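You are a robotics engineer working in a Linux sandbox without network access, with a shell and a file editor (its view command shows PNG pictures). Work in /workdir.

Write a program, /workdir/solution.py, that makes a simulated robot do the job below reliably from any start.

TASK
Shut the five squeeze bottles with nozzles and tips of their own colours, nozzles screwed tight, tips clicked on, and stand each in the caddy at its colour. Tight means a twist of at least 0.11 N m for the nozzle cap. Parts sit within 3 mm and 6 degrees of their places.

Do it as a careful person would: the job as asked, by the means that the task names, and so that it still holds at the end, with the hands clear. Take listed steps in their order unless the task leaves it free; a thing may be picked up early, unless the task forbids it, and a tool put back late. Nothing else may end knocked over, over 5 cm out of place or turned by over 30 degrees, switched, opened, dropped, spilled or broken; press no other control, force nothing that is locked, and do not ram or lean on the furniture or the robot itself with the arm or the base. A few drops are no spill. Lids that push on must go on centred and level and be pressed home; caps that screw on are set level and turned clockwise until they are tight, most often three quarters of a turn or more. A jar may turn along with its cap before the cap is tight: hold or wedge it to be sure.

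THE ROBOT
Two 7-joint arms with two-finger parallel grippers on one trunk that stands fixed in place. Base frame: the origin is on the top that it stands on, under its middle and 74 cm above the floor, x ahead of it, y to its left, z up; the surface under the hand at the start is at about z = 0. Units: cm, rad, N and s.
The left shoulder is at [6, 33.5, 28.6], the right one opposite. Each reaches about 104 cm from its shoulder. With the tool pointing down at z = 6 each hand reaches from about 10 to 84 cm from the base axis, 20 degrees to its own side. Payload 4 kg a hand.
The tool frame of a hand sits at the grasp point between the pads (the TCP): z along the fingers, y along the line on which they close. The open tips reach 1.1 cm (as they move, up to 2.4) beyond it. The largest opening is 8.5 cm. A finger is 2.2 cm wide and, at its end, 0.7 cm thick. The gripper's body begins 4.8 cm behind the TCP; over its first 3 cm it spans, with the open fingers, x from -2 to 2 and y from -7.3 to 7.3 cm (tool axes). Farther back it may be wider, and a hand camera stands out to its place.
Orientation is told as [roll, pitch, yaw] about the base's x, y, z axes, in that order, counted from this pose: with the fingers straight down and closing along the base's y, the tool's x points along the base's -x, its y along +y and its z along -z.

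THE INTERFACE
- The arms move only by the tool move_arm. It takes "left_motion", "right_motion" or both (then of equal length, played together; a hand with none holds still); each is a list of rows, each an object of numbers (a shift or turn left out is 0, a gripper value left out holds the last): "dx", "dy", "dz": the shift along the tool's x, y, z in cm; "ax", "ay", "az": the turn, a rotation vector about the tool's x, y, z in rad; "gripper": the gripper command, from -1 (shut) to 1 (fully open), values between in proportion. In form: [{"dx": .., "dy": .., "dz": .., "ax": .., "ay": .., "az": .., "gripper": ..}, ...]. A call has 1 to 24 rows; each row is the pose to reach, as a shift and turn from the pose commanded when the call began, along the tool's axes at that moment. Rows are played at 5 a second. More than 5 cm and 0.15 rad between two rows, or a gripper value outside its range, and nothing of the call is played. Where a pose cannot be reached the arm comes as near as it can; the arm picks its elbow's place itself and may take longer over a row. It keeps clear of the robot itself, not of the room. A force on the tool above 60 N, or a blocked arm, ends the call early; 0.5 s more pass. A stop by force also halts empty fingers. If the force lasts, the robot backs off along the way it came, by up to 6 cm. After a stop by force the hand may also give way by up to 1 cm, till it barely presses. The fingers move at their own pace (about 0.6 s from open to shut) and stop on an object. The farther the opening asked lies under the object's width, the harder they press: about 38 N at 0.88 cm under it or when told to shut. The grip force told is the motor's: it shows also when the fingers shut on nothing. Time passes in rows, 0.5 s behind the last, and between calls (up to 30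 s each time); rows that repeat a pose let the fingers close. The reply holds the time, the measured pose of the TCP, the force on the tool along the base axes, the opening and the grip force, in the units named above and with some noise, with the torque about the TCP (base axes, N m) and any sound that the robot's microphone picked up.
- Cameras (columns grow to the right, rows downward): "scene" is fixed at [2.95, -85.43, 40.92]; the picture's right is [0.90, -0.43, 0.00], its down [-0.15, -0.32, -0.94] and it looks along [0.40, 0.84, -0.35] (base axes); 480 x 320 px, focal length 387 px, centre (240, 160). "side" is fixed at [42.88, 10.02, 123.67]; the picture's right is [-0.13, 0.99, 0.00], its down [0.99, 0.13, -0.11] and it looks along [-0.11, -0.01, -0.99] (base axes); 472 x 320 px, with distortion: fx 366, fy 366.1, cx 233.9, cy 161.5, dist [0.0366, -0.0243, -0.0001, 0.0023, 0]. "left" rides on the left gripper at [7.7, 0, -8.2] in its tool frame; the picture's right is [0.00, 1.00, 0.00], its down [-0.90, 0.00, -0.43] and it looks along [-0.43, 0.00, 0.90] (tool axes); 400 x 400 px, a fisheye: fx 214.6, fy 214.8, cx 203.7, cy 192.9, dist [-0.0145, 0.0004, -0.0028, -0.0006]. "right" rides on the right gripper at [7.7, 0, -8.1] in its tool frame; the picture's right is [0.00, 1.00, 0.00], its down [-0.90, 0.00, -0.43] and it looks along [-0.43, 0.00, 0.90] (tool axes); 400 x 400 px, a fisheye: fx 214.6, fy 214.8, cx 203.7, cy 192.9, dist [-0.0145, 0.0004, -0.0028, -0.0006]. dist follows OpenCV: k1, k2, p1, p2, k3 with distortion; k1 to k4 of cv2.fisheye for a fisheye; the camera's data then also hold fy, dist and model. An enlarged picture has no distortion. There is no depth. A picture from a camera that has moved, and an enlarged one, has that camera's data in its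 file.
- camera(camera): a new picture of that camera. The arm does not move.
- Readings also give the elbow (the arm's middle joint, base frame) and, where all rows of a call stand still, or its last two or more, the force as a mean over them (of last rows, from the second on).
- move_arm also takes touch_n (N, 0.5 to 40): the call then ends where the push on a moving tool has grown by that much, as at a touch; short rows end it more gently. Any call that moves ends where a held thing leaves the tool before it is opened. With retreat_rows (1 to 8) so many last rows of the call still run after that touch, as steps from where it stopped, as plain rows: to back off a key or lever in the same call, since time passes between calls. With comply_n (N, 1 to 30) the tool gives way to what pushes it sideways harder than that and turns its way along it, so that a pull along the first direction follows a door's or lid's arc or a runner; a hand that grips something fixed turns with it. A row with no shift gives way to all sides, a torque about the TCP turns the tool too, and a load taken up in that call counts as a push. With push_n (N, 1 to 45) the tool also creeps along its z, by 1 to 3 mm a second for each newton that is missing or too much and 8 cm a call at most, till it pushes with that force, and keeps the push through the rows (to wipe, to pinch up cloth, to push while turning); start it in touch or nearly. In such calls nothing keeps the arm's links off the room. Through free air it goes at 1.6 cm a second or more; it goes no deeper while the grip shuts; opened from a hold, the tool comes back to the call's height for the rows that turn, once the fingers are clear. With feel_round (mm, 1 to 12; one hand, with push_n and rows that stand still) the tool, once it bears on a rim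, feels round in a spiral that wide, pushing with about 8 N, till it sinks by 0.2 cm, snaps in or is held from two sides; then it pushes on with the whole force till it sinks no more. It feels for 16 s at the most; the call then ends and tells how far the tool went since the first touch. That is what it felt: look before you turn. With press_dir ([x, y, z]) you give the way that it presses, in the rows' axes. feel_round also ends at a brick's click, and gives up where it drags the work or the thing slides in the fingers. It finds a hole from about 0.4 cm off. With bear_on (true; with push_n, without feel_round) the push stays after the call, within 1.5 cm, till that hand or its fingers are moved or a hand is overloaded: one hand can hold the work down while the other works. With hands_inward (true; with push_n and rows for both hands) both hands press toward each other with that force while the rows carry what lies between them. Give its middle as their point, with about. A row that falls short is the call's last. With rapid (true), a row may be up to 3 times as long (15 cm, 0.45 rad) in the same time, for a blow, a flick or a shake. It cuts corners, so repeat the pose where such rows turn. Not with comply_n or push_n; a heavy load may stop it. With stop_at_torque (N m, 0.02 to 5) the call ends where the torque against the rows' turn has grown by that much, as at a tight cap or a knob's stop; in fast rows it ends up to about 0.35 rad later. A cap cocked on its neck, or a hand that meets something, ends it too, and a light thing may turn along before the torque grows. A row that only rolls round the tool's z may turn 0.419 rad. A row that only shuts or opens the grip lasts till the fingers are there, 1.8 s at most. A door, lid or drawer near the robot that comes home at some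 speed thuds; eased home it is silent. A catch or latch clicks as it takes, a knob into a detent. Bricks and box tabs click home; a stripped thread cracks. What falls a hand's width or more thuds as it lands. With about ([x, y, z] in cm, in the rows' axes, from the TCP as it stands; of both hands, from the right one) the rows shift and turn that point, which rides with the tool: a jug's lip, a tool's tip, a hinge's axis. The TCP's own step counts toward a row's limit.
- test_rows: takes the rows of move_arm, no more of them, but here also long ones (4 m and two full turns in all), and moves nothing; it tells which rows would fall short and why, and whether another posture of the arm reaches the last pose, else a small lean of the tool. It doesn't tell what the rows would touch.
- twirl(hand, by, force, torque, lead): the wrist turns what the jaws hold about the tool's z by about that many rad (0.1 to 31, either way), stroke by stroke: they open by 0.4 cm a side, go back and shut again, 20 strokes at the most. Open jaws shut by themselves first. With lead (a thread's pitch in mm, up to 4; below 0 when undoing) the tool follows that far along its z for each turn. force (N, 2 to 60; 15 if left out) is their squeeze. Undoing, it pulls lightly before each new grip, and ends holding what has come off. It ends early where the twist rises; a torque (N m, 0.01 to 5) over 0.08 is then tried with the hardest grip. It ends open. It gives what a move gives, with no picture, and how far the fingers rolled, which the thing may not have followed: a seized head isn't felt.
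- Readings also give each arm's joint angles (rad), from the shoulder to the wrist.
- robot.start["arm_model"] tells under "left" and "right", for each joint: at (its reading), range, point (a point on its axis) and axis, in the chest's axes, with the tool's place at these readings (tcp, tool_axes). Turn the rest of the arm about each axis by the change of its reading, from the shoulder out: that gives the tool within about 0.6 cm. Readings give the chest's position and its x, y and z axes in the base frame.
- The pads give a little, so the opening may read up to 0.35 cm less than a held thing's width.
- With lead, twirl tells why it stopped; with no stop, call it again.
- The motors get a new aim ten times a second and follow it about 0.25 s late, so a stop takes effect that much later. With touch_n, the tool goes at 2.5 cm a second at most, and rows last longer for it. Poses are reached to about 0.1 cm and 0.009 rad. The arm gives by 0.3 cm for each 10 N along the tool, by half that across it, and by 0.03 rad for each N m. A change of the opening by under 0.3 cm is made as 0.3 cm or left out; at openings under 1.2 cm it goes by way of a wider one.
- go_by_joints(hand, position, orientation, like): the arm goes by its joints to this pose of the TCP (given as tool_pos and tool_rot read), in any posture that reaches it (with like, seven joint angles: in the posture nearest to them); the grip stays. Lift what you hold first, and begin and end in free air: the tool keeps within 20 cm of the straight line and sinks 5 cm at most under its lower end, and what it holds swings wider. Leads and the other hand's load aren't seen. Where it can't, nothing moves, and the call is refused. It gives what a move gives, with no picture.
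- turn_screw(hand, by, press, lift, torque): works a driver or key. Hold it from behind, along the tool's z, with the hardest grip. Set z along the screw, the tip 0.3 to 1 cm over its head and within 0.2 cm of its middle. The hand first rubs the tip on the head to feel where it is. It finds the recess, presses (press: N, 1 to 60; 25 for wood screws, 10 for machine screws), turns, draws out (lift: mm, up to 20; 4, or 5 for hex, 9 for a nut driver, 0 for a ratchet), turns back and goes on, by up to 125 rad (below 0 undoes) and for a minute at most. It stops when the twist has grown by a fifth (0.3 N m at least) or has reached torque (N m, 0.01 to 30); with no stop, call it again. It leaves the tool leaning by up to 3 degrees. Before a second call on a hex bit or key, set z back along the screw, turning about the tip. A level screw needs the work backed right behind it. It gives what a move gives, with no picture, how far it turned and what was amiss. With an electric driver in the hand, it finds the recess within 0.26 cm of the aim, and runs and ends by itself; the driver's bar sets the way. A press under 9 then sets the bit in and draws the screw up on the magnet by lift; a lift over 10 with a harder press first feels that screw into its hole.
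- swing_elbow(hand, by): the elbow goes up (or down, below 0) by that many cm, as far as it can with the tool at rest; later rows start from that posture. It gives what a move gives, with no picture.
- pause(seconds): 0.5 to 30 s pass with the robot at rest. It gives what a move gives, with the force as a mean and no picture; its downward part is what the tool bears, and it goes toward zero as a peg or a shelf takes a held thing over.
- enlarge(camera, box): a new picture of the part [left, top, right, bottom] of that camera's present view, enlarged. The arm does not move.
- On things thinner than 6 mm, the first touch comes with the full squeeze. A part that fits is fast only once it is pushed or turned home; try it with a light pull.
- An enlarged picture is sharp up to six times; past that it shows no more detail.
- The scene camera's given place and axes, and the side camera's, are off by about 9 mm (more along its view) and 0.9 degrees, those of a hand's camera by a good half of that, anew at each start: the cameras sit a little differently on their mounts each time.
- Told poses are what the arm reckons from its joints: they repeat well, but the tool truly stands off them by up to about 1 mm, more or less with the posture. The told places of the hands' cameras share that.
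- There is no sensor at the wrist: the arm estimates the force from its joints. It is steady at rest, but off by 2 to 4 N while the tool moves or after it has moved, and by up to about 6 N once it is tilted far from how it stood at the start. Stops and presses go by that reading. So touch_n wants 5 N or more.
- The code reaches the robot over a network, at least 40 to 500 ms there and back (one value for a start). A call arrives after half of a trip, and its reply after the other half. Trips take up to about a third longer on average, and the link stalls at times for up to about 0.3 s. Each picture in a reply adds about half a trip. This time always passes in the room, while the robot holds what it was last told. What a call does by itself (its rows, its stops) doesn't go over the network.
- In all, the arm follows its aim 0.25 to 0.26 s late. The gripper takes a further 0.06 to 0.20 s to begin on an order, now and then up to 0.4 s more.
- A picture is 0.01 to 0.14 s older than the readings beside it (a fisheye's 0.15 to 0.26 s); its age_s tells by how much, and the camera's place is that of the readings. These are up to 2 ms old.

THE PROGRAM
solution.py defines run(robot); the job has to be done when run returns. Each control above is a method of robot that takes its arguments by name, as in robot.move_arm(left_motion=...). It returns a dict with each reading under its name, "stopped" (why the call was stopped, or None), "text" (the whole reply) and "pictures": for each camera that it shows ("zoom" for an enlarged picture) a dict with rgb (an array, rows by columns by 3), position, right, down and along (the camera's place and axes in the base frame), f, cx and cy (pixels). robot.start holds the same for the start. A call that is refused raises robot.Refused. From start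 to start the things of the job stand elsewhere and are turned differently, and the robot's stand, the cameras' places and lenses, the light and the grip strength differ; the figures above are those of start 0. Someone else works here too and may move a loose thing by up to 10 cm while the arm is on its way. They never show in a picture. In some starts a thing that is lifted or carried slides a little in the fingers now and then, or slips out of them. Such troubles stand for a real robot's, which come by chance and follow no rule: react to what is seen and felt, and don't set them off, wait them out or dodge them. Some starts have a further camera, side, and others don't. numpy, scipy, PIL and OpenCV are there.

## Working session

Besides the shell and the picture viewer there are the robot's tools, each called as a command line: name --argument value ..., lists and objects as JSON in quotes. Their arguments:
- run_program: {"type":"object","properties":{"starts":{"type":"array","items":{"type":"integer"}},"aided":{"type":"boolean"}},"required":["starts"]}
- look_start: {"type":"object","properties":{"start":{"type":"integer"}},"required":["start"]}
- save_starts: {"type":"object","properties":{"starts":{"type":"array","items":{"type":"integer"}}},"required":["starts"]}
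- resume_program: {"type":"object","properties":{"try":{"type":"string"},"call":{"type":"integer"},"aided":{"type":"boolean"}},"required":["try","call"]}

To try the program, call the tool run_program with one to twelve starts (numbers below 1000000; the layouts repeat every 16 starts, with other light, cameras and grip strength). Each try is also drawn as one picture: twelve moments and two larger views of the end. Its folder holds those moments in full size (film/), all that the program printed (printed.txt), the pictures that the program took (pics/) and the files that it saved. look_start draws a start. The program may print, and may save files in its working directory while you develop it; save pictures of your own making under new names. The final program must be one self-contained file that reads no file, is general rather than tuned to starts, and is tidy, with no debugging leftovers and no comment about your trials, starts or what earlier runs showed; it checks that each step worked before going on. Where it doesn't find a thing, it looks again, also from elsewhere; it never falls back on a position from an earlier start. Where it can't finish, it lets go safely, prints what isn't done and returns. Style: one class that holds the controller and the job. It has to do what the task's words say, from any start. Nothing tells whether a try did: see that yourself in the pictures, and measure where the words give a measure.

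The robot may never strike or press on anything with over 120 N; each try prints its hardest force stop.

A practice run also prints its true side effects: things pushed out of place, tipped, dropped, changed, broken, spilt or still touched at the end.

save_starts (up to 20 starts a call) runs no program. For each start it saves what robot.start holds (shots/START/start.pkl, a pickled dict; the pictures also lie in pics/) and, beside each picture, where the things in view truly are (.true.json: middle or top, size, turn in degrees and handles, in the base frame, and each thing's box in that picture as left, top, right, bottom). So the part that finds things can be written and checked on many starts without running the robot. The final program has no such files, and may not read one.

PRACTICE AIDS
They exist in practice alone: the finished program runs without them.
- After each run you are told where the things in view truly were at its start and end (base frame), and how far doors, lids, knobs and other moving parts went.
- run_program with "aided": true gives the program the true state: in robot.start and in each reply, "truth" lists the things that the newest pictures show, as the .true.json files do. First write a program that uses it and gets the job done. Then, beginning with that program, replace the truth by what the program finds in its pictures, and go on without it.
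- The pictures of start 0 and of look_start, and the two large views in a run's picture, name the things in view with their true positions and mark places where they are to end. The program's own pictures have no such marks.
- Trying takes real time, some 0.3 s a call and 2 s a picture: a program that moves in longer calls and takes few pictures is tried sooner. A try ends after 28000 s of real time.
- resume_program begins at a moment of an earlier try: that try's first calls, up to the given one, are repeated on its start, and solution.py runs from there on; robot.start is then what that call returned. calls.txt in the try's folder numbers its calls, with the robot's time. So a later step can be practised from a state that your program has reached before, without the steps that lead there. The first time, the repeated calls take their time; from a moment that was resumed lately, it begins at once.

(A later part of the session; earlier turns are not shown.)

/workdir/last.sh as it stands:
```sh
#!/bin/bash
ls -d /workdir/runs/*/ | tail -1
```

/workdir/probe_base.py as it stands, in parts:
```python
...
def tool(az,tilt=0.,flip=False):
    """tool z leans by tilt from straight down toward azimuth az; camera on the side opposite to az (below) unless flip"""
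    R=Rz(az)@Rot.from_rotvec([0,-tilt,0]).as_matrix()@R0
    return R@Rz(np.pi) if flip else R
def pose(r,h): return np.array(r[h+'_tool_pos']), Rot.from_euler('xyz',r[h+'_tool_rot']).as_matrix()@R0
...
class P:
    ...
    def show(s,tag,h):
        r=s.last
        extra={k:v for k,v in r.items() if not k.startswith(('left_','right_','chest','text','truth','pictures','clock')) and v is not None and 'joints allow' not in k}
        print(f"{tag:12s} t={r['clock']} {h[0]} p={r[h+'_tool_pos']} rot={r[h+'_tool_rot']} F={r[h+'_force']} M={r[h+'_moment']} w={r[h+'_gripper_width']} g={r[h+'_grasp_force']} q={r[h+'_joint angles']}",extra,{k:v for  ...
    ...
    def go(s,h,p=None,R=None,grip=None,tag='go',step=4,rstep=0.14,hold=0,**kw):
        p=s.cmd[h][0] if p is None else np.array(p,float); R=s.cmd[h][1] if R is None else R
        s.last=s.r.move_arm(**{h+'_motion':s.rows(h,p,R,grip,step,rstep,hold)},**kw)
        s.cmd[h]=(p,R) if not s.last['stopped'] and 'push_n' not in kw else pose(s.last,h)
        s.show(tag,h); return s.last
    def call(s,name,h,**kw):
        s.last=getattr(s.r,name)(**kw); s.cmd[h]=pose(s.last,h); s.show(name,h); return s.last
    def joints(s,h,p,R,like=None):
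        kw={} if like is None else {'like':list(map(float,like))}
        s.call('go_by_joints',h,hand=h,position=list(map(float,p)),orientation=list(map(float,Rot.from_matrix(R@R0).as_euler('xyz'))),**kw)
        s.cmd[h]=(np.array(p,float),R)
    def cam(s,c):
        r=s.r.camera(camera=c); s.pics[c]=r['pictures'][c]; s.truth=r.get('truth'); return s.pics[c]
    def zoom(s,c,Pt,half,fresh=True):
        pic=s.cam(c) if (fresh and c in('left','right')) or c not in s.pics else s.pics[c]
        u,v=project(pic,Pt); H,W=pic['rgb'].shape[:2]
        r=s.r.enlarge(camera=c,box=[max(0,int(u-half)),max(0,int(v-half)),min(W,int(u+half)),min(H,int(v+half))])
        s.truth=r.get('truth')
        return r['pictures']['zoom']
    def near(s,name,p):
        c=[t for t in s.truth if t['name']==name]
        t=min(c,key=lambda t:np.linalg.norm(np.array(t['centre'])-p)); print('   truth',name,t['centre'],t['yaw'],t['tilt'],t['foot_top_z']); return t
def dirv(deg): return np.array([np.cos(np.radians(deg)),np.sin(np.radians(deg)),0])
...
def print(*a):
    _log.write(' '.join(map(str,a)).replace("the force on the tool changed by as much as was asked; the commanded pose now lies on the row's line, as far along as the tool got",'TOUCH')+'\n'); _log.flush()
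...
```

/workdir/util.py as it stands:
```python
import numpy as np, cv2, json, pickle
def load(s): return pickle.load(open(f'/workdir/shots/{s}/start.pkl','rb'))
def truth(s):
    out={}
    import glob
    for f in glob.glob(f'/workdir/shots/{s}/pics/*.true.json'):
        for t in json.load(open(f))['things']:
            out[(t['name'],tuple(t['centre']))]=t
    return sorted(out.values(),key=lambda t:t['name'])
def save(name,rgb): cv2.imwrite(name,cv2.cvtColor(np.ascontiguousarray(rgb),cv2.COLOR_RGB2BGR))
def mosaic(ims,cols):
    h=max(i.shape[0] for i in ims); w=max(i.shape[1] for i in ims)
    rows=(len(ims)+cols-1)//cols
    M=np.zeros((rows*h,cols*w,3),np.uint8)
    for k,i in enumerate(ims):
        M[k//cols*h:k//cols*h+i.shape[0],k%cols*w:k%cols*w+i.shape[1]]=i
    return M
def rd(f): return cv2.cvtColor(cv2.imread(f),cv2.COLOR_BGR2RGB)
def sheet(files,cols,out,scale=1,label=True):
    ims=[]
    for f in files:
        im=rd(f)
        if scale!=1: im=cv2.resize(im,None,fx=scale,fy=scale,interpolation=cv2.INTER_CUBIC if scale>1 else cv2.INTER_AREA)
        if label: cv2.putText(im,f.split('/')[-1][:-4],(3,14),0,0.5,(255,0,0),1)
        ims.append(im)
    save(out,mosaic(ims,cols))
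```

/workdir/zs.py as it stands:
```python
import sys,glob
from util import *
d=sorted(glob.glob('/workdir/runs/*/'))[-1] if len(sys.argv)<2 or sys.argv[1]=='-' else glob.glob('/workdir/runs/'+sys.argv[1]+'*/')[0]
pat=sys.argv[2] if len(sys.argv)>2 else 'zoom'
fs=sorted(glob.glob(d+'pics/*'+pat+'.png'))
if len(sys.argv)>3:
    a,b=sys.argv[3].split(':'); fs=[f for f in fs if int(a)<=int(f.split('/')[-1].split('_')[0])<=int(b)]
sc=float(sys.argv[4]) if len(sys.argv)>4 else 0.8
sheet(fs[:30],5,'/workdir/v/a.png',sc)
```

View /workdir/v/a.png

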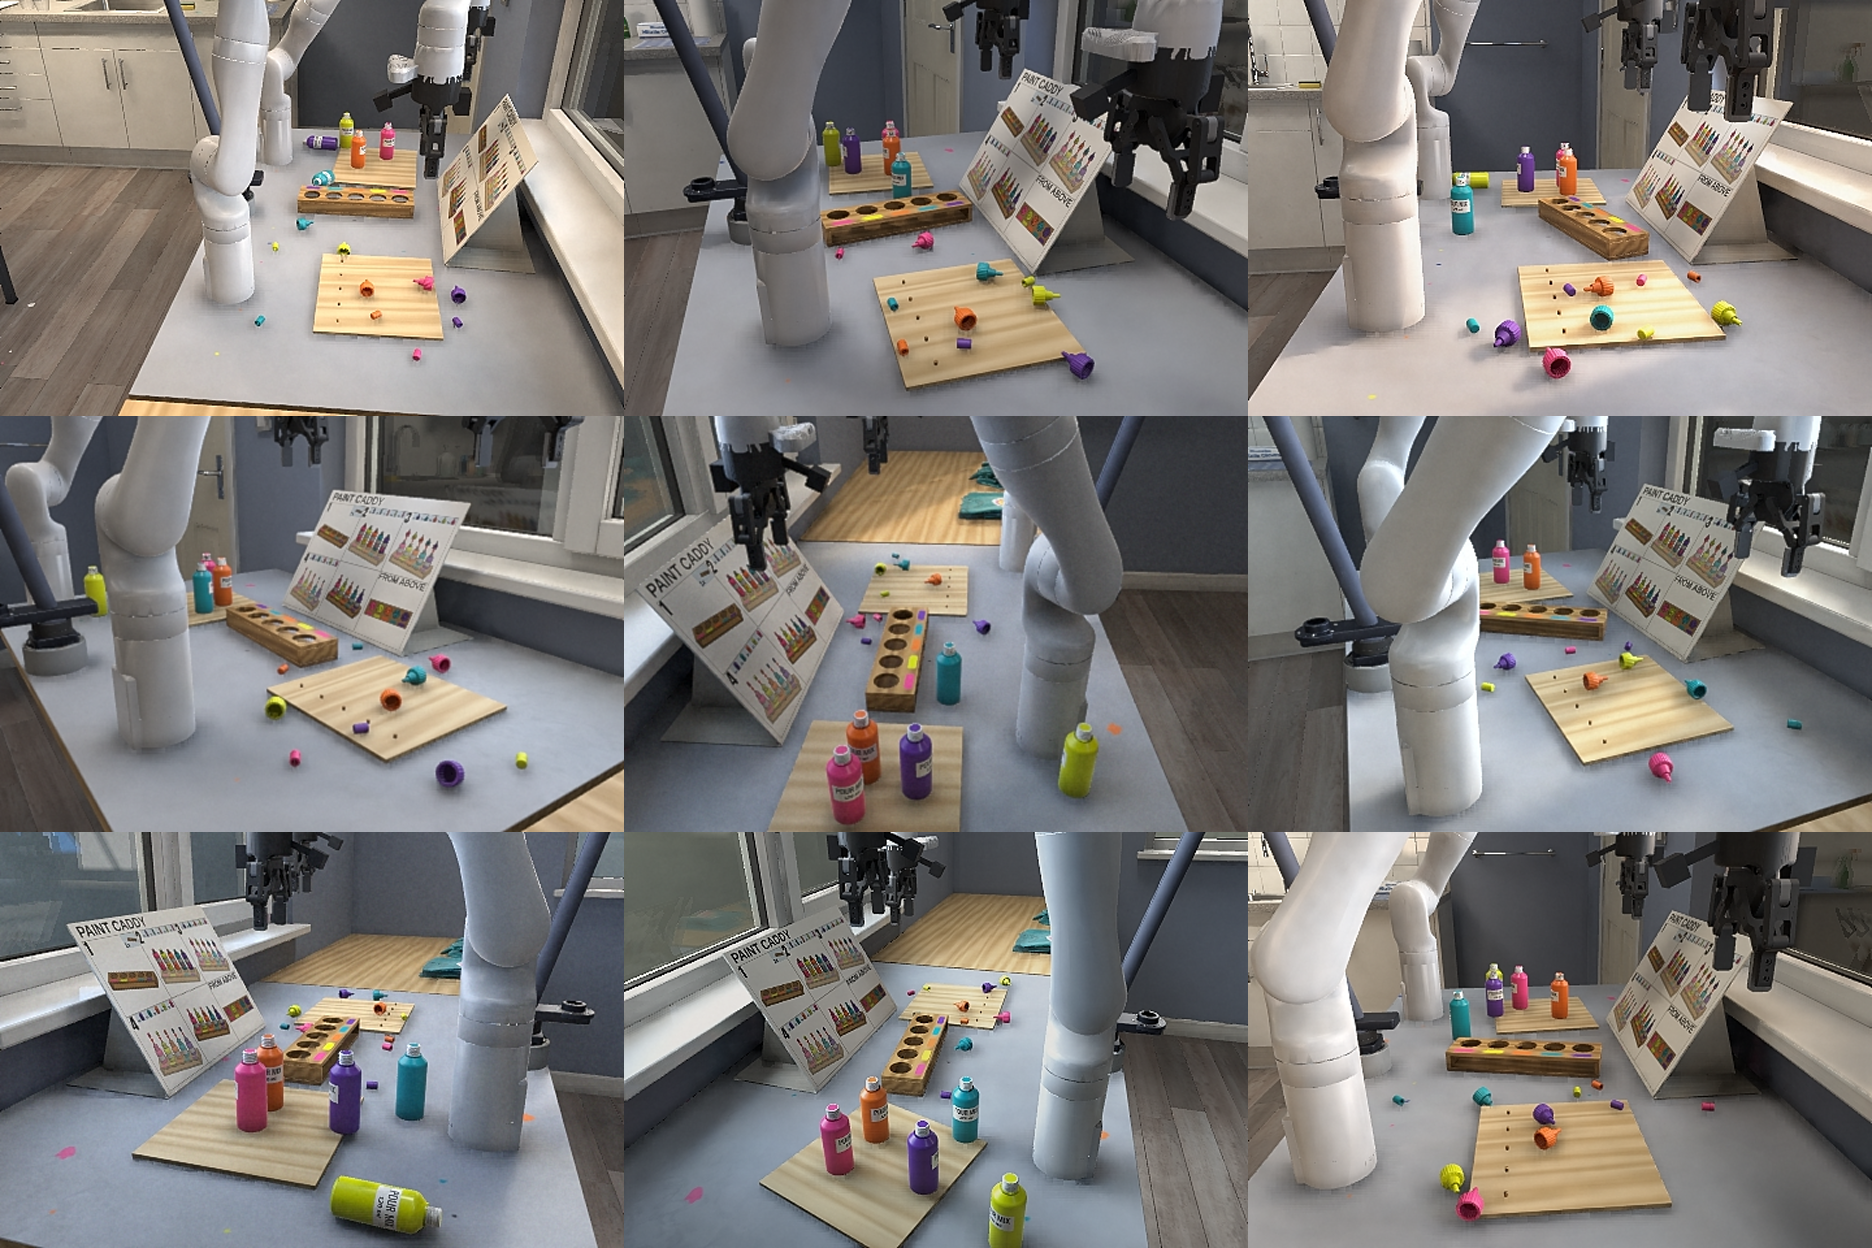

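```bash
cd /workdir; cat >> probe_base.py <<'EOF'
def ik(h,p,R,psi=0.,sh=1,wr=1):
    sg=np.array([-1,1,1,1,1,1,1] if h=='left' else [1,1,-1,1,-1,1,-1])
    S=np.array([6,33.2 if h=='left' else -33.2,28.58]); L1,L2,L3=42.08,31.44,30.95
    W=p-L3*R[:,2]; d=np.linalg.norm(W-S); w=(W-S)/d
    g=np.arccos((L1**2+d*d-L2**2)/(2*L1*d)); up=Z-w[2]*w; up/=np.linalg.norm(up)
    zu=np.cos(g)*w+np.sin(g)*(np.cos(psi)*up+np.sin(psi)*np.cross(w,up))
    f=(W-S-L1*zu)/L2; a4=np.arccos(f@zu); xu=f-(f@zu)*zu; xu/=np.linalg.norm(xu)
    U=np.c_[xu,np.cross(zu,xu),zu]
    def zyz(M,b): return [np.arctan2(b*M[1,2],b*M[0,2]),b*np.arccos(M[2,2]),np.arctan2(b*M[2,1],-b*M[2,0])]
    F=U@Rot.from_rotvec([0,a4,0]).as_matrix()
    return np.array(zyz(U,sh)+[a4]+zyz(F.T@R@np.diag([-1,-1,1]),wr))*sg
def _q(s,h): print('    q',s.last[h+'_joint angles'],s.last[h+'_elbow'])
P.q=_q
EOF
cat probe_base.py > solution.py; cat >> solution.py <<'EOF'
def run(robot):
    s=P(robot)
    S=np.array([24.1,-12.15,0.9])
    s.go('right',grip=4,hold=2)
    s.go('right',S+12.45*Z)
    s.go('right',grip=0,hold=3); s.tr(S)
    M=np.array([33,-4,18.])
    s.go('right',S+30*Z,step=3); s.q('right')
    R=tool(np.radians(0)); q=ik('right',M+12.45*Z,R); print('like',q)
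    s.joints('right',M+12.45*Z,R,q); s.q('right'); s.tr(M)
    Rl=tool(np.radians(-105),np.pi/2,flip=True); pl=M+4*Z-0.3*Rl[:,2]
    q=ik('left',pl-9*Rl[:,2],Rl); print('like',q)
    s.go('left',grip=7)
    s.joints('left',pl-9*Rl[:,2],Rl,q); s.q('left')
    s.cam('left'); s.cam('scene')
    s.go('left',pl,step=2,hold=1); s.q('left'); s.tr(M)
    s.cam('left'); s.cam('scene'); s.cam('side')
    s.go('left',grip=0,hold=3); s.tr(M); s.show('r','right')
    s.call('twirl','right',hand='right',by=8,lead=3,torque=0.06); s.tr(M); s.q('right'); s.show('l','left')
    s.call('twirl','right',hand='right',by=3,lead=3,torque=0.11); s.tr(M); s.show('l','left')
    s.call('twirl','right',hand='right',by=3,lead=3,torque=0.15); s.tr(M); s.show('l','left')
    s.call('twirl','right',hand='right',by=3,lead=3,torque=0.2); s.tr(M); s.show('l','left')
    s.call('twirl','right',hand='right',by=3,lead=3,torque=0.3); s.tr(M); s.show('l','left')
    s.zoom('left',M+11*Z,70)
    s.call('twirl','right',hand='right',by=3,lead=3,torque=0.45); s.tr(M); s.show('l','left')
    s.call('twirl','right',hand='right',by=3,lead=3,torque=0.8); s.tr(M); s.show('l','left')
    s.zoom('left',M+11*Z,70)
EOF
```

```text
(no output)
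```

resume_program --try "runs/006_start0" --call 52 --aided true

```text
start 0: the program ran to its end; ended at 236 s after 25 calls; force stops 0; side effects: sq purple is still touched; picture: runs/008_start0/film.png
truly, at the start (base frame, cm): bottle caddy middle [37.5, 9.9, 2.1], turned -85.0 degrees; squeeze bottle middle [40.8, 45.3, 6.4], turned 97.0 degrees; squeeze bottle middle [19.3, 63.0, 2.1], turned 59.0 degrees; squeeze bottle middle [40.6, 37.6, 6.4], turned 74.0 degrees; squeeze bottle middle [18.9, 24.1, 5.5], turned 79.0 degrees; squeeze bottle middle [29.8, 40.0, 6.4], turned -105.0 degrees; nozzle cap middle [45.6, -21.9, 2.3], turned 100.0 degrees; tip cap middle [42.0, -6.7, 0.6], turned 109.0 degrees; nozzle cap middle [35.1, -41.2, 1.4], turned -33.0 degrees; tip cap middle [46.5, 0.3, 0.7], turned -171.0 degrees; nozzle cap middle [39.8, -15.9, 2.3], turned 134.0 degrees; tip cap middle [25.8, -41.2, 0.7], turned -6.0 degrees; nozzle cap middle [43.5, -38.1, 1.4], turned -82.0 degrees; tip cap middle [56.4, -15.7, 0.7], turned -36.0 degrees; nozzle cap middle [27.9, 4.2, 1.4], turned -110.0 degrees; tip cap middle [56.0, -24.0, 0.7], turned 5.0 degrees
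truly, at the end (base frame, cm): bottle caddy middle [37.5, 9.9, 2.1], turned -85.0 degrees; squeeze bottle middle [40.8, 45.3, 6.4], turned 97.0 degrees; squeeze bottle middle [19.3, 63.0, 2.1], turned 59.0 degrees; squeeze bottle middle [40.6, 37.6, 6.4], turned 74.0 degrees; squeeze bottle middle [18.9, 24.1, 5.5], turned 79.0 degrees; squeeze bottle middle [33.0, -4.0, 23.8], turned 153.0 degrees; nozzle cap middle [46.0, -21.9, 2.3], turned 10.0 degrees; tip cap middle [42.0, -6.7, 0.6], turned 109.0 degrees; nozzle cap middle [35.1, -41.2, 1.4], turned -33.0 degrees; tip cap middle [46.5, 0.3, 0.7], turned -171.0 degrees; nozzle cap middle [39.6, -16.2, 2.3], turned -137.0 degrees; tip cap middle [25.8, -41.2, 0.7], turned -6.0 degrees; nozzle cap middle [43.5, -38.1, 1.4], turned -82.0 degrees; tip cap middle [56.4, -15.7, 0.7], turned -36.0 degrees; nozzle cap middle [33.0, -4.0, 30.0], turned -152.0 degrees; tip cap middle [56.0, -24.0, 0.7], turned 5.0 degrees
```

```bash
cd /workdir; cut -c1-520 $(./last.sh)log.txt | head -70; python3 zs.py - '' 1:999 0.9
```

```text
go t=91.3 r p=[24.07, -12.16, 13.39] rot=[-0.005, -0.002, 1.586] F=[-0.7, 0.8, 0.5] M=[-0.14, 0.06, 0.13] w=4.0 g=0.1 
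go t=92.2 r p=[24.02, -12.29, 13.0] rot=[-0.004, 0.0, 1.586] F=[0.7, 2.5, 1.8] M=[-0.29, 0.27, 0.14] w=4.0 g=0.0 
go t=94.0 r p=[24.03, -12.28, 13.03] rot=[-0.004, 0.0, 1.586] F=[0.9, 2.6, 2.8] M=[-0.3, 0.29, 0.12] w=2.79 g=38.3 
     ('squ', [24.1, -12.2, 6.4], -108.0, 0) ('noz', [24.0, -12.2, 12.9], 1.0, 0)
go t=96.1 r p=[24.04, -12.24, 30.57] rot=[-0.004, 0.0, 1.586] F=[-0.8, 1.5, -2.1] M=[-0.17, -0.01, -0.04] w=2.79 g=37.5 
    q [1.033, -0.07, 0.166, 1.93, 0.016, 1.276, -2.428] [5.01, -35.68, 70.61]
like [ 0.825  0.226  0.     1.609 -0.     1.307  2.317]
go_by_joints t=110.6 r p=[32.98, -3.97, 30.5] rot=[0.0, -0.003, -0.005] F=[0.1, 0.8, -0.3] M=[-0.13, -0.06, 0.08] w=2.79 g=37.6 
    q [0.785, 0.222, -0.045, 1.613, 0.014, 1.304, 2.304] [12.9, -26.91, 69.61]
     ('squ', [33.1, -4.0, 23.9], 160.0, 0) ('noz', [33.1, -4.0, 30.4], -90.0, 0)
like [-0.045  0.944 -0.     2.09  -1.266  1.603  3.039]
go t=111.8 l p=[34.96, 30.12, 29.95] rot=[0.0, 0.0, 0.0] F=[-1.2, 0.5, 1.1] M=[-0.05, -0.2, 0.0] w=7.0 g=0.2 
go_by_joints t=116.5 l p=[35.4, 4.94, 21.99] rot=[-1.51, 1.571, -0.199] F=[1.8, 5.1, 0.5] M=[-0.04, -0.32, 0.12] w=7.0 g=0.2 
    q [-0.079, 0.946, -0.037, 2.091, -1.251, 1.576, 3.033] [39.99, 36.19, 53.19]
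go t=119.2 l p=[33.07, -3.73, 22.0] rot=[-1.407, 1.571, -0.096] F=[2.5, 3.2, 0.4] M=[0.08, -0.16, -0.04] w=7.0 g=0.0 
    q [-0.044, 0.981, -0.319, 2.138, -1.431, 1.314, 3.063] [40.8, 35.08, 52.18]
     ('squ', [33.1, -4.0, 23.8], 161.0, 0) ('noz', [33.2, -4.0, 30.4], -90.0, 0)
go t=122.2 l p=[33.12, -3.71, 21.98] rot=[-1.318, 1.571, -0.007] F=[3.2, 3.7, 0.8] M=[0.1, -0.19, -0.04] w=4.0 g=37.9 
     ('squ', [33.1, -4.0, 23.8], 161.0, 1) ('noz', [33.2, -4.0, 30.3], -90.0, 1)
r t=122.2 r p=[33.04, -4.03, 30.46] rot=[0.003, 0.003, 0.003] F=[-0.4, 0.0, -1.0] M=[-0.02, 0.09, 0.09] w=2.79 g=37.4 
twirl t=155.5 r p=[33.05, -4.03, 30.08] rot=[0.01, 0.002, -2.702] F=[-1.6, 1.5, -1.1] M=[-0.22, -0.15, 0.0] w=4.11 g=0.0 {'stopped': 'the twist at the wrist rose to the torque asked for', 'fingers rolled': 6.754, 'strokes': 4}
     ('squ', [33.0, -4.0, 23.8], 161.0, 0) ('noz', [33.0, -4.0, 30.0], -126.0, 0)
    q [0.881, 0.225, 0.072, 1.623, -0.007, 1.297, -0.37] [12.41, -26.1, 69.59]
l t=155.5 l p=[33.08, -3.72, 21.97] rot=[-1.102, 1.571, 0.21] F=[2.2, 3.5, -0.1] M=[-0.03, -0.17, 0.11] w=4.0 g=37.8 {'stopped': 'the twist at the wrist rose to the torque asked for', 'fingers rolled': 6.754, 'strokes': 4}
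twirl t=167.2 r p=[33.05, -4.04, 30.06] rot=[0.007, 0.002, -2.803] F=[-0.6, -0.1, -1.2] M=[0.03, -0.01, 0.12] w=4.11 g=0.0 {'stopped': 'the twist at the wrist rose to the torque asked for', 'fingers rolled': 0.035, 'strokes': 2}
     ('squ', [33.0, -4.0, 23.8], 161.0, 0) ('noz', [33.0, -4.0, 30.0], -133.0, 0)
l t=167.2 l p=[33.08, -3.72, 21.97] rot=[-1.099, 1.571, 0.212] F=[2.2, 4.0, -0.3] M=[-0.09, -0.2, 0.02] w=4.0 g=38.2 {'stopped': 'the twist at the wrist rose to the torque asked for', 'fingers rolled': 0.035, 'strokes': 2}
twirl t=178.6 r p=[33.07, -4.05, 30.04] rot=[0.005, 0.002, -2.894] F=[-0.7, -0.2, -1.0] M=[-0.05, 0.0, -0.06] w=4.16 g=0.3 {'stopped': 'the twist at the wrist rose to the torque asked for', 'fingers rolled': 0.035, 'strokes': 2}
     ('squ', [33.0, -4.0, 23.8], 161.0, 0) ('noz', [33.0, -4.0, 30.0], -140.0, 0)
l t=178.6 l p=[33.08, -3.72, 21.97] rot=[-1.099, 1.571, 0.212] F=[1.5, 3.6, -0.7] M=[-0.16, -0.11, 0.15] w=4.0 g=37.6 {'stopped': 'the twist at the wrist rose to the torque asked for', 'fingers rolled': 0.035, 'strokes': 2}
twirl t=190.4 r p=[33.13, -4.03, 30.03] rot=[0.0, 0.002, -3.021] F=[1.4, 0.0, -0.4] M=[0.09, 0.26, -0.05] w=4.11 g=0.2 {'stopped': 'the twist at the wrist rose to the torque asked for', 'fingers rolled': 0.035, 'strokes': 2}
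     ('squ', [33.0, -4.0, 23.8], 160.0, 0) ('noz', [33.0, -4.0, 30.0], -143.0, 0)
l t=190.4 l p=[33.08, -3.72, 21.97] rot=[-1.099, 1.571, 0.212] F=[1.5, 3.7, -0.3] M=[-0.01, -0.13, 0.14] w=4.0 g=37.9 {'stopped': 'the twist at the wrist rose to the torque asked for', 'fingers rolled': 0.035, 'strokes': 2}
twirl t=202.2 r p=[33.05, -4.03, 30.01] rot=[0.0, 0.006, 3.126] F=[0.6, 0.4, 2.2] M=[-0.11, 0.15, -0.02] w=4.07 g=0.1 {'stopped': 'the twist at the wrist rose to the torque asked for', 'fingers rolled': 0.035, 'strokes': 2}
     ('squ', [33.0, -4.0, 23.8], 160.0, 0) ('noz', [33.0, -4.0, 30.0], -145.0, 0)
l t=202.2 l p=[33.08, -3.72, 21.97] rot=[-1.101, 1.571, 0.209] F=[2.0, 4.8, -0.4] M=[-0.07, -0.18, 0.12] w=4.0 g=37.3 {'stopped': 'the twist at the wrist rose to the torque asked for', 'fingers rolled': 0.035, 'strokes': 2}
twirl t=214.9 r p=[33.09, -4.04, 30.01] rot=[-0.002, 0.009, 2.988] F=[0.0, 0.3, 1.4] M=[0.03, 0.06, -0.04] w=4.11 g=0.0 {'stopped': 'the twist at the wrist rose to the torque asked for', 'fingers rolled': 0.017, 'strokes': 2}
     ('squ', [33.0, -4.0, 23.8], 156.0, 0) ('noz', [33.0, -4.0, 30.0], -149.0, 0)
l t=214.9 l p=[33.08, -3.72, 21.97] rot=[-1.103, 1.571, 0.208] F=[1.2, 4.6, 0.0] M=[-0.01, -0.14, 0.32] w=3.96 g=37.5 {'stopped': 'the twist at the wrist rose to the torque asked for', 'fingers rolled': 0.017, 'strokes': 2}
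twirl t=234.8 r p=[32.78, -3.65, 29.99] rot=[-0.003, 0.007, 2.094] F=[-0.3, -0.4, -1.0] M=[0.08, -0.07, -0.02] w=4.05 g=0.0 {'fingers rolled': 3.002, 'strokes': 3}
     ('squ', [33.0, -4.0, 23.8], 153.0, 0) ('noz', [33.0, -4.0, 30.0], -152.0, 0)
l t=234.8 l p=[33.08, -3.72, 21.97] rot=[-1.112, 1.571, 0.199] F=[1.7, 3.5, 0.2] M=[-0.04, -0.25, 0.05] w=3.92 g=37.4 {'fingers rolled': 3.002, 'strokes': 3}
```

View /workdir/v/a.png

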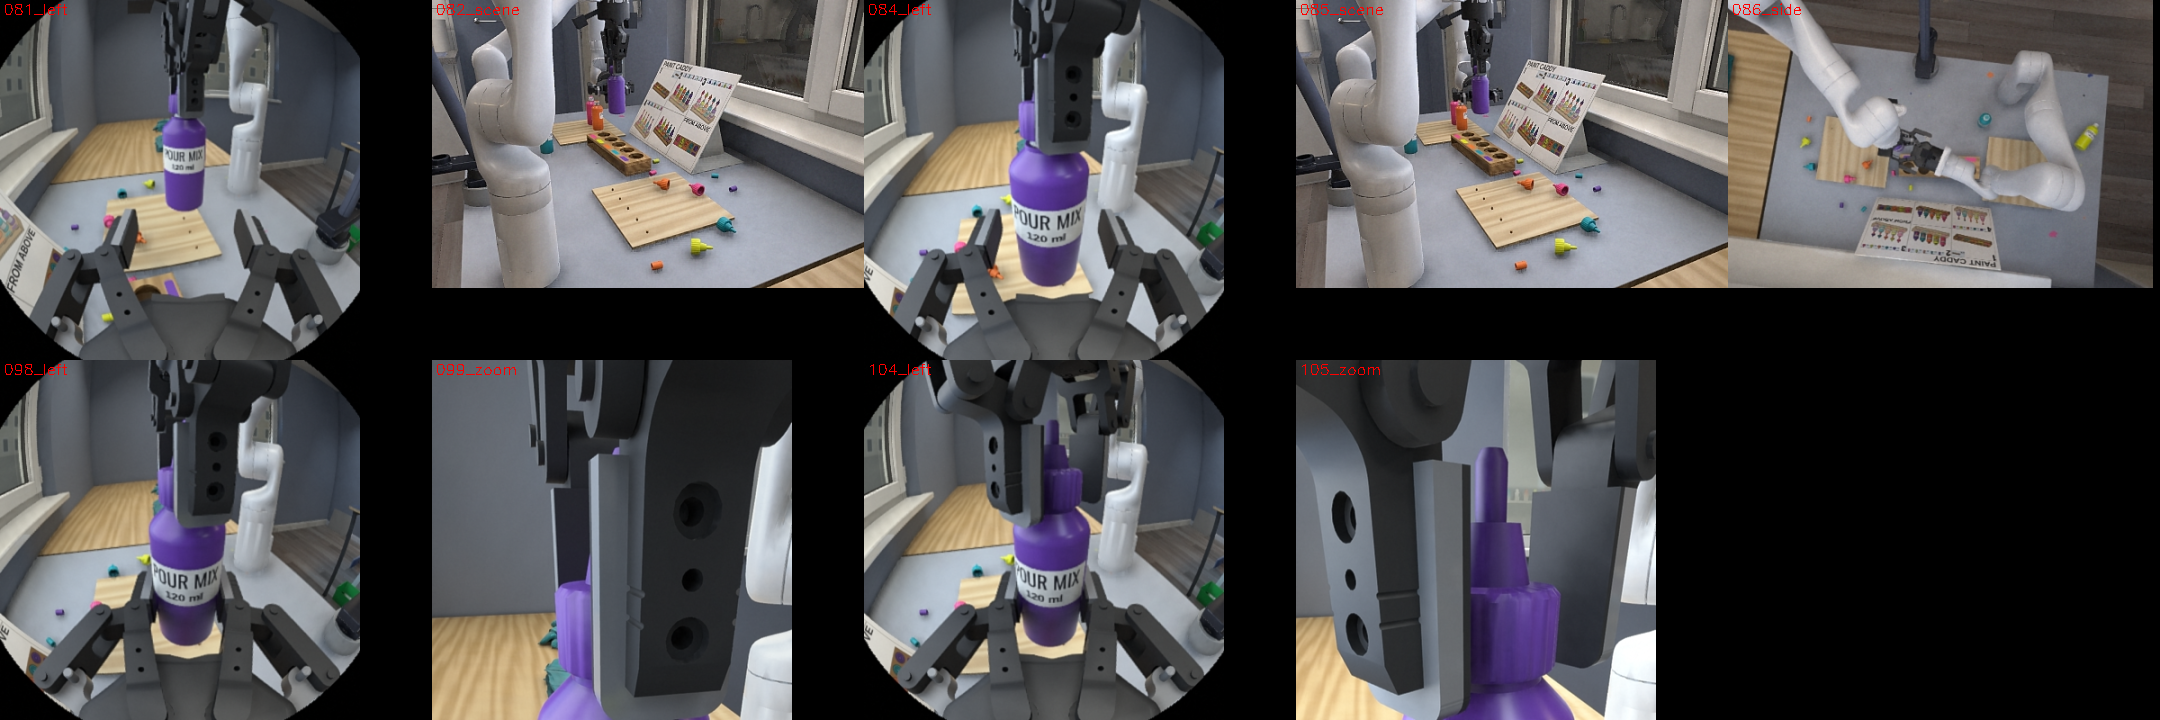

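```bash
cd /workdir; tail -1 runs/008_start0/calls.txt; cat probe_base.py > solution.py; cat >> solution.py <<'EOF'
def run(robot):
    s=P(robot)
    M=np.array([33,-4,18.3]); top=M+13.7*Z
    s.go('right',s.cmd['right'][0]+10*Z)
    s.go('right',[45,-28,35],grip=3)
    u=dirv(5); c=np.array([56.0,-24.0,0.65]); O=c-0.95*u
    R=tool(np.radians(185))
    g=O+1.5*u+(2.4+0.15-0.65)*Z
    q=ik('right',g+20*Z,R); print(q)
    s.joints('right',g+20*Z,R,q); s.q('right')
    s.go('right',g+5*Z,hold=1)
    s.zoom('right',c,34); s.near('tip cap',c)
    s.go('right',g,step=1,hold=2)
    s.go('right',grip=0,hold=1); s.tr(c)
    p,Rm=pose(s.last,'right'); Ot=Rm.T@(O-p); ut=Rm.T@u; print('in hand',Ot,ut)
    s.go('right',g+25*Z)
    s.zoom('right',pose(s.last,'right')[0]-1.5*Z,34); s.near('tip cap',g+22*Z)
    s.go('right',[42,-24,38])
    Rp=tool(np.radians(105),np.pi/2,flip=True)
    p=top+3*Z-Rp@Ot-Rp[:,2]*8
    q=ik('right',p,Rp); print(q)
    s.joints('right',p,Rp,q); s.q('right')
    s.go('right',top+2*Z-Rp@Ot,hold=2,step=2)
    s.zoom('right',top+1*Z,50); s.zoom('left',top+1*Z,50); s.tr(M)
    for off in (0.45,0.35,0.25,-0.45,-0.35,-0.25):
        d=Rp[:,2]*off
        s.go('right',top+0.4*Z-Rp@Ot+d,hold=2); s.tr(M)
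        s.go('right',top-0.6*Z-Rp@Ot+d,step=0.1,touch_n=6,tag=f'off {off}'); s.tr(M)
        s.go('right',top+0.4*Z-Rp@Ot+d)
    s.go('right',top+0.4*Z-Rp@Ot,hold=2); s.tr(M)
    s.zoom('right',top+1*Z,50); s.zoom('left',top+1*Z,50)
    for k in range(12):
        s.go('right',top-(0.5+0.12*k)*Z-Rp@Ot,hold=1,tag='press'); s.tr(M)
    s.zoom('right',top+1*Z,50); s.zoom('left',top+1*Z,50)
EOF
```

```text
77 235.4 s enlarge
```

resume_program --try "runs/008_start0" --call 77 --aided true

```text
start 0: the program ran to its end; ended at 319 s after 57 calls; force stops 0; side effects: sq purple is still touched; sq purple tip is still touched; picture: runs/009_start0/film.png
truly, at the start (base frame, cm): bottle caddy middle [37.5, 9.9, 2.1], turned -85.0 degrees; squeeze bottle middle [40.8, 45.3, 6.4], turned 97.0 degrees; squeeze bottle middle [19.3, 63.0, 2.1], turned 59.0 degrees; squeeze bottle middle [40.6, 37.6, 6.4], turned 74.0 degrees; squeeze bottle middle [18.9, 24.1, 5.5], turned 79.0 degrees; squeeze bottle middle [29.8, 40.0, 6.4], turned -105.0 degrees; nozzle cap middle [45.6, -21.9, 2.3], turned 100.0 degrees; tip cap middle [42.0, -6.7, 0.6], turned 109.0 degrees; nozzle cap middle [35.1, -41.2, 1.4], turned -33.0 degrees; tip cap middle [46.5, 0.3, 0.7], turned -171.0 degrees; nozzle cap middle [39.8, -15.9, 2.3], turned 134.0 degrees; tip cap middle [25.8, -41.2, 0.7], turned -6.0 degrees; nozzle cap middle [43.5, -38.1, 1.4], turned -82.0 degrees; tip cap middle [56.4, -15.7, 0.7], turned -36.0 degrees; nozzle cap middle [27.9, 4.2, 1.4], turned -110.0 degrees; tip cap middle [56.0, -24.0, 0.7], turned 5.0 degrees
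truly, at the end (base frame, cm): bottle caddy middle [37.5, 9.9, 2.1], turned -85.0 degrees; squeeze bottle middle [40.8, 45.3, 6.4], turned 97.0 degrees; squeeze bottle middle [19.3, 63.0, 2.1], turned 59.0 degrees; squeeze bottle middle [40.6, 37.6, 6.4], turned 74.0 degrees; squeeze bottle middle [18.9, 24.1, 5.5], turned 79.0 degrees; squeeze bottle middle [33.0, -3.9, 23.4], turned 153.0 degrees; nozzle cap middle [46.0, -21.9, 2.3], turned 10.0 degrees; tip cap middle [42.0, -6.7, 0.6], turned 109.0 degrees; nozzle cap middle [35.1, -41.2, 1.4], turned -33.0 degrees; tip cap middle [46.5, 0.3, 0.7], turned -171.0 degrees; nozzle cap middle [39.6, -16.2, 2.3], turned -137.0 degrees; tip cap middle [25.8, -41.2, 0.7], turned -6.0 degrees; nozzle cap middle [43.5, -38.1, 1.4], turned -82.0 degrees; tip cap middle [56.4, -15.7, 0.7], turned -36.0 degrees; nozzle cap middle [33.0, -3.9, 29.6], turned -152.0 degrees; tip cap middle [33.0, -3.9, 31.4], turned -75.0 degrees
```

```bash
cd /workdir; cut -c1-220 $(./last.sh)log.txt | sed "s/('noz[^)]*)//; s/rot=[^]]*]//" | head -90; python3 zs.py - zoom 1:999 0.8
```

```text
go t=236.9 r p=[32.74, -3.66, 40.0]  F=[0.2, -0.8, -0.3] M=[0.15, 0.05, 0.0] w=4.05 g=0.1 
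go t=239.8 r p=[44.91, -27.96, 35.04]  F=[1.0, -0.5, -1.6] M=[0.13, 0.18, 0.02] w=3.04 g=0.0 
[ 0.181  0.548 -0.     1.38   0.     1.214 -0.094]
go_by_joints t=243.8 r p=[56.56, -23.86, 22.56]  F=[2.7, 1.5, -1.1] M=[-0.27, 0.4, 0.13] w=3.04 g=0.1 
    q [0.176, 0.546, 0.0, 1.382, -0.002, 1.211, -0.087] [27.59, -29.71, 64.51]
go t=246.3 r p=[56.61, -23.93, 7.62]  F=[1.6, 0.5, -0.4] M=[-0.07, 0.32, 0.1] w=3.04 g=0.1 
   truth tip cap [56.0, -24.0, 0.7] 5.0 90 [0.0, 1.3]
go t=249.2 r p=[56.57, -23.95, 2.58]  F=[-1.0, -0.4, 0.7] M=[0.04, -0.06, 0.1] w=3.04 g=0.0 
go t=250.7 r p=[56.58, -23.94, 2.6]  F=[-1.0, -0.4, 0.9] M=[0.05, -0.08, 0.08] w=1.28 g=37.9 
     ('tip', [56.0, -24.0, 0.7], -81.0, 90)
in hand [-1.537  0.009  1.947] [1.    0.    0.002]
go t=253.6 r p=[56.57, -23.88, 27.49]  F=[1.5, 0.4, -0.8] M=[-0.05, 0.34, 0.04] w=1.28 g=37.5 
   truth tip cap [56.0, -23.9, 25.6] -81.0 90 [24.9, 26.2]
go t=256.2 r p=[42.03, -23.99, 37.99]  F=[0.2, 0.9, -0.5] M=[-0.11, 0.11, -0.01] w=1.28 g=37.3 
[-0.268  0.583 -0.     2.032 -1.102  1.828  2.676]
go_by_joints t=266.0 r p=[35.6, -13.62, 36.46]  F=[1.1, -1.6, -0.5] M=[-0.06, 0.15, -0.12] w=1.28 g=37.6 
    q [-0.302, 0.588, -0.037, 2.032, -1.091, 1.813, 2.67] [28.11, -40.48, 63.59]
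go t=268.1 r p=[33.55, -5.85, 35.48]  F=[-0.5, -1.9, -0.1] M=[-0.04, 0.08, -0.31] w=1.28 g=38.1 
     ('squ', [33.0, -4.0, 23.8], 153.0, 0)  ('tip', [33.0, -4.0, 34.9], -75.0, 0)
go t=271.1 r p=[33.38, -5.45, 33.88]  F=[2.0, -0.4, 2.1] M=[-0.37, 0.05, 0.16] w=1.28 g=38.0 
     ('squ', [33.0, -4.0, 23.8], 153.0, 0)  ('tip', [32.9, -3.6, 33.3], -75.0, 0)
off 0.45 t=273.7 r p=[33.4, -5.46, 33.34]  F=[1.9, 1.0, 1.8] M=[-0.2, 0.1, 0.14] w=1.28 g=37.7 {'stopped': "stopped in row 9 (right hand): TOUCH"}
     ('squ', [33.0, -4.0, 23.7], 153.0, 0)  ('tip', [32.9, -3.6, 32.8], -75.0, 0)
go t=274.7 r p=[33.4, -5.46, 33.98]  F=[0.8, -1.1, -1.1] M=[0.16, 0.11, -0.15] w=1.28 g=37.5 
go t=276.0 r p=[33.39, -5.45, 33.96]  F=[0.9, -1.1, -1.2] M=[0.13, 0.09, -0.16] w=1.28 g=37.2 
     ('squ', [33.0, -3.9, 23.6], 153.0, 0)  ('tip', [32.9, -3.6, 33.4], -75.0, 0)
off 0.35 t=278.9 r p=[33.4, -5.55, 33.19]  F=[0.8, -0.3, 0.8] M=[-0.18, 0.09, 0.0] w=1.28 g=38.0 {'stopped': "stopped in row 10 (right hand): TOUCH"}
     ('squ', [33.0, -3.9, 23.5], 153.0, 0)  ('tip', [32.9, -3.7, 32.6], -75.0, 0)
go t=279.8 r p=[33.41, -5.57, 33.96]  F=[0.1, -0.2, -1.7] M=[0.22, 0.12, -0.19] w=1.28 g=37.7 
go t=281.9 r p=[33.33, -5.64, 34.06]  F=[1.5, 0.6, -2.0] M=[0.24, 0.13, 0.05] w=1.28 g=37.9 
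     ('squ', [33.0, -3.9, 23.5], 153.0, 0)  ('tip', [32.8, -3.8, 33.5], -75.0, 0)
off 0.25 t=284.6 r p=[33.41, -5.62, 33.08]  F=[2.3, 0.5, 2.3] M=[0.06, 0.06, 0.25] w=1.28 g=38.1 
     ('squ', [33.0, -3.9, 23.4], 153.0, 0)  ('tip', [32.9, -3.7, 32.5], -75.0, 0)
go t=285.6 r p=[33.42, -5.61, 34.03]  F=[2.1, 0.3, -1.1] M=[0.05, 0.1, -0.01] w=1.28 g=37.7 
go t=286.9 r p=[33.55, -6.3, 34.02]  F=[2.2, -0.4, -1.8] M=[0.19, 0.19, 0.12] w=1.28 g=37.6 
     ('squ', [33.0, -3.9, 23.5], 153.0, 0)  ('tip', [33.1, -4.4, 33.5], -75.0, 0)
off -0.45 t=289.7 r p=[33.57, -6.28, 33.1]  F=[2.4, -0.9, 2.4] M=[0.02, 0.06, 0.23] w=1.28 g=37.1 
     ('squ', [33.0, -3.9, 23.4], 153.0, 0)  ('tip', [33.1, -4.4, 32.5], -75.0, 0)
go t=290.6 r p=[33.57, -6.27, 34.05]  F=[-0.5, 0.4, -2.1] M=[0.17, 0.21, -0.36] w=1.28 g=37.9 
go t=292.0 r p=[33.6, -6.18, 34.01]  F=[-1.0, -0.5, -1.8] M=[0.09, 0.19, -0.43] w=1.28 g=37.7 
     ('squ', [33.0, -3.9, 23.5], 153.0, 0)  ('tip', [33.1, -4.3, 33.5], -75.0, 0)
off -0.35 t=294.7 r p=[33.61, -6.17, 33.11]  F=[0.5, 0.2, 3.3] M=[-0.12, 0.06, -0.06] w=1.28 g=38.0 
     ('squ', [33.0, -3.9, 23.4], 153.0, 0)  ('tip', [33.1, -4.3, 32.5], -75.0, 0)
go t=295.6 r p=[33.61, -6.2, 34.06]  F=[0.9, 1.5, -1.4] M=[0.24, 0.15, -0.13] w=1.28 g=38.1 
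go t=297.0 r p=[33.52, -6.15, 34.02]  F=[1.2, 1.9, -1.3] M=[0.24, 0.12, -0.09] w=1.28 g=38.3 
     ('squ', [33.0, -3.9, 23.5], 153.0, 0)  ('tip', [33.0, -4.3, 33.5], -75.0, 0)
off -0.25 t=299.7 r p=[33.51, -6.14, 33.1]  F=[1.0, 1.2, 2.1] M=[0.03, 0.09, 0.02] w=1.28 g=37.3 
     ('squ', [33.0, -3.9, 23.4], 153.0, 0)  ('tip', [33.0, -4.3, 32.5], -75.0, 0)
go t=300.7 r p=[33.5, -6.14, 34.02]  F=[-0.3, 0.4, 0.1] M=[0.01, -0.02, -0.3] w=1.28 g=37.6 
go t=302.0 r p=[33.49, -5.89, 34.02]  F=[0.1, -0.1, -1.0] M=[0.18, 0.0, -0.16] w=1.28 g=37.6 
     ('squ', [33.0, -3.9, 23.5], 153.0, 0)  ('tip', [33.0, -4.0, 33.5], -75.0, 0)
press t=304.6 r p=[33.51, -5.89, 33.19]  F=[0.2, 0.9, 1.6] M=[-0.15, -0.05, 0.02] w=1.28 g=37.5 
     ('squ', [33.0, -3.9, 23.5], 153.0, 0)  ('tip', [33.0, -4.0, 32.6], -75.0, 0)
press t=305.8 r p=[33.49, -5.89, 33.04]  F=[0.4, 0.5, 1.2] M=[-0.12, -0.06, 0.03] w=1.28 g=37.8 
     ('squ', [33.0, -3.9, 23.5], 153.0, 0)  ('tip', [33.0, -4.0, 32.5], -75.0, 0)
press t=306.9 r p=[33.5, -5.89, 32.94]  F=[1.5, 0.2, 2.4] M=[-0.25, -0.08, 0.14] w=1.28 g=38.1 
     ('squ', [33.0, -3.9, 23.5], 153.0, 0)  ('tip', [33.0, -4.0, 32.4], -75.0, 0)
press t=308.1 r p=[33.51, -5.84, 32.79]  F=[1.3, 1.2, 1.6] M=[-0.16, -0.05, 0.18] w=1.28 g=38.1 
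     ('squ', [33.0, -3.9, 23.5], 153.0, 0)  ('tip', [33.0, -4.0, 32.2], -75.0, 0)
press t=309.2 r p=[33.51, -5.86, 32.69]  F=[0.9, 0.9, 0.4] M=[-0.01, -0.01, 0.1] w=1.28 g=37.8 
     ('squ', [33.0, -3.9, 23.5], 153.0, 0)  ('tip', [33.0, -4.0, 32.1], -75.0, 0)
press t=310.4 r p=[33.52, -5.87, 32.54]  F=[0.3, 0.7, 0.3] M=[0.01, 0.0, 0.05] w=1.28 g=38.3 
     ('squ', [33.0, -3.9, 23.5], 153.0, 0)  ('tip', [33.0, -4.0, 32.0], -75.0, 0)
press t=311.5 r p=[33.5, -5.85, 32.43]  F=[1.3, -0.1, 0.4] M=[0.01, -0.02, 0.18] w=1.28 g=37.4 
     ('squ', [33.0, -3.9, 23.5], 153.0, 0)  ('tip', [33.0, -4.0, 31.9], -75.0, 0)
press t=312.6 r p=[33.51, -5.86, 32.33]  F=[0.8, -0.1, 1.2] M=[-0.07, -0.04, 0.05] w=1.28 g=38.0 
     ('squ', [33.0, -3.9, 23.5], 153.0, 0)  ('tip', [33.0, -4.0, 31.8], -75.0, 0)
press t=313.8 r p=[33.5, -5.82, 32.17]  F=[0.7, 0.1, 0.3] M=[0.0, -0.01, 0.01] w=1.28 g=37.5 
     ('squ', [33.0, -3.9, 23.5], 153.0, 0)  ('tip', [33.0, -4.0, 31.6], -75.0, 0)
press t=314.9 r p=[33.5, -5.84, 32.1]  F=[0.2, 0.5, 1.3] M=[-0.03, -0.01, -0.06] w=1.28 g=37.8 
     ('squ', [33.0, -3.9, 23.5], 153.0, 0)  ('tip', [33.0, -4.0, 31.5], -75.0, 0)
press t=316.1 r p=[33.51, -5.8, 32.03]  F=[-0.2, 0.1, 3.8] M=[0.01, -0.04, -0.15] w=1.28 g=37.6 
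     ('squ', [33.0, -3.9, 23.4], 153.0, 0)  ('tip', [33.0, -4.0, 31.5], -75.0, 0)
press t=317.2 r p=[33.49, -5.8, 31.99]  F=[0.5, 0.0, 6.1] M=[0.02, -0.06, -0.06] w=1.28 g=38.0 
     ('squ', [33.0, -3.9, 23.4], 153.0, 0)  ('tip', [33.0, -3.9, 31.4], -75.0, 0)
```

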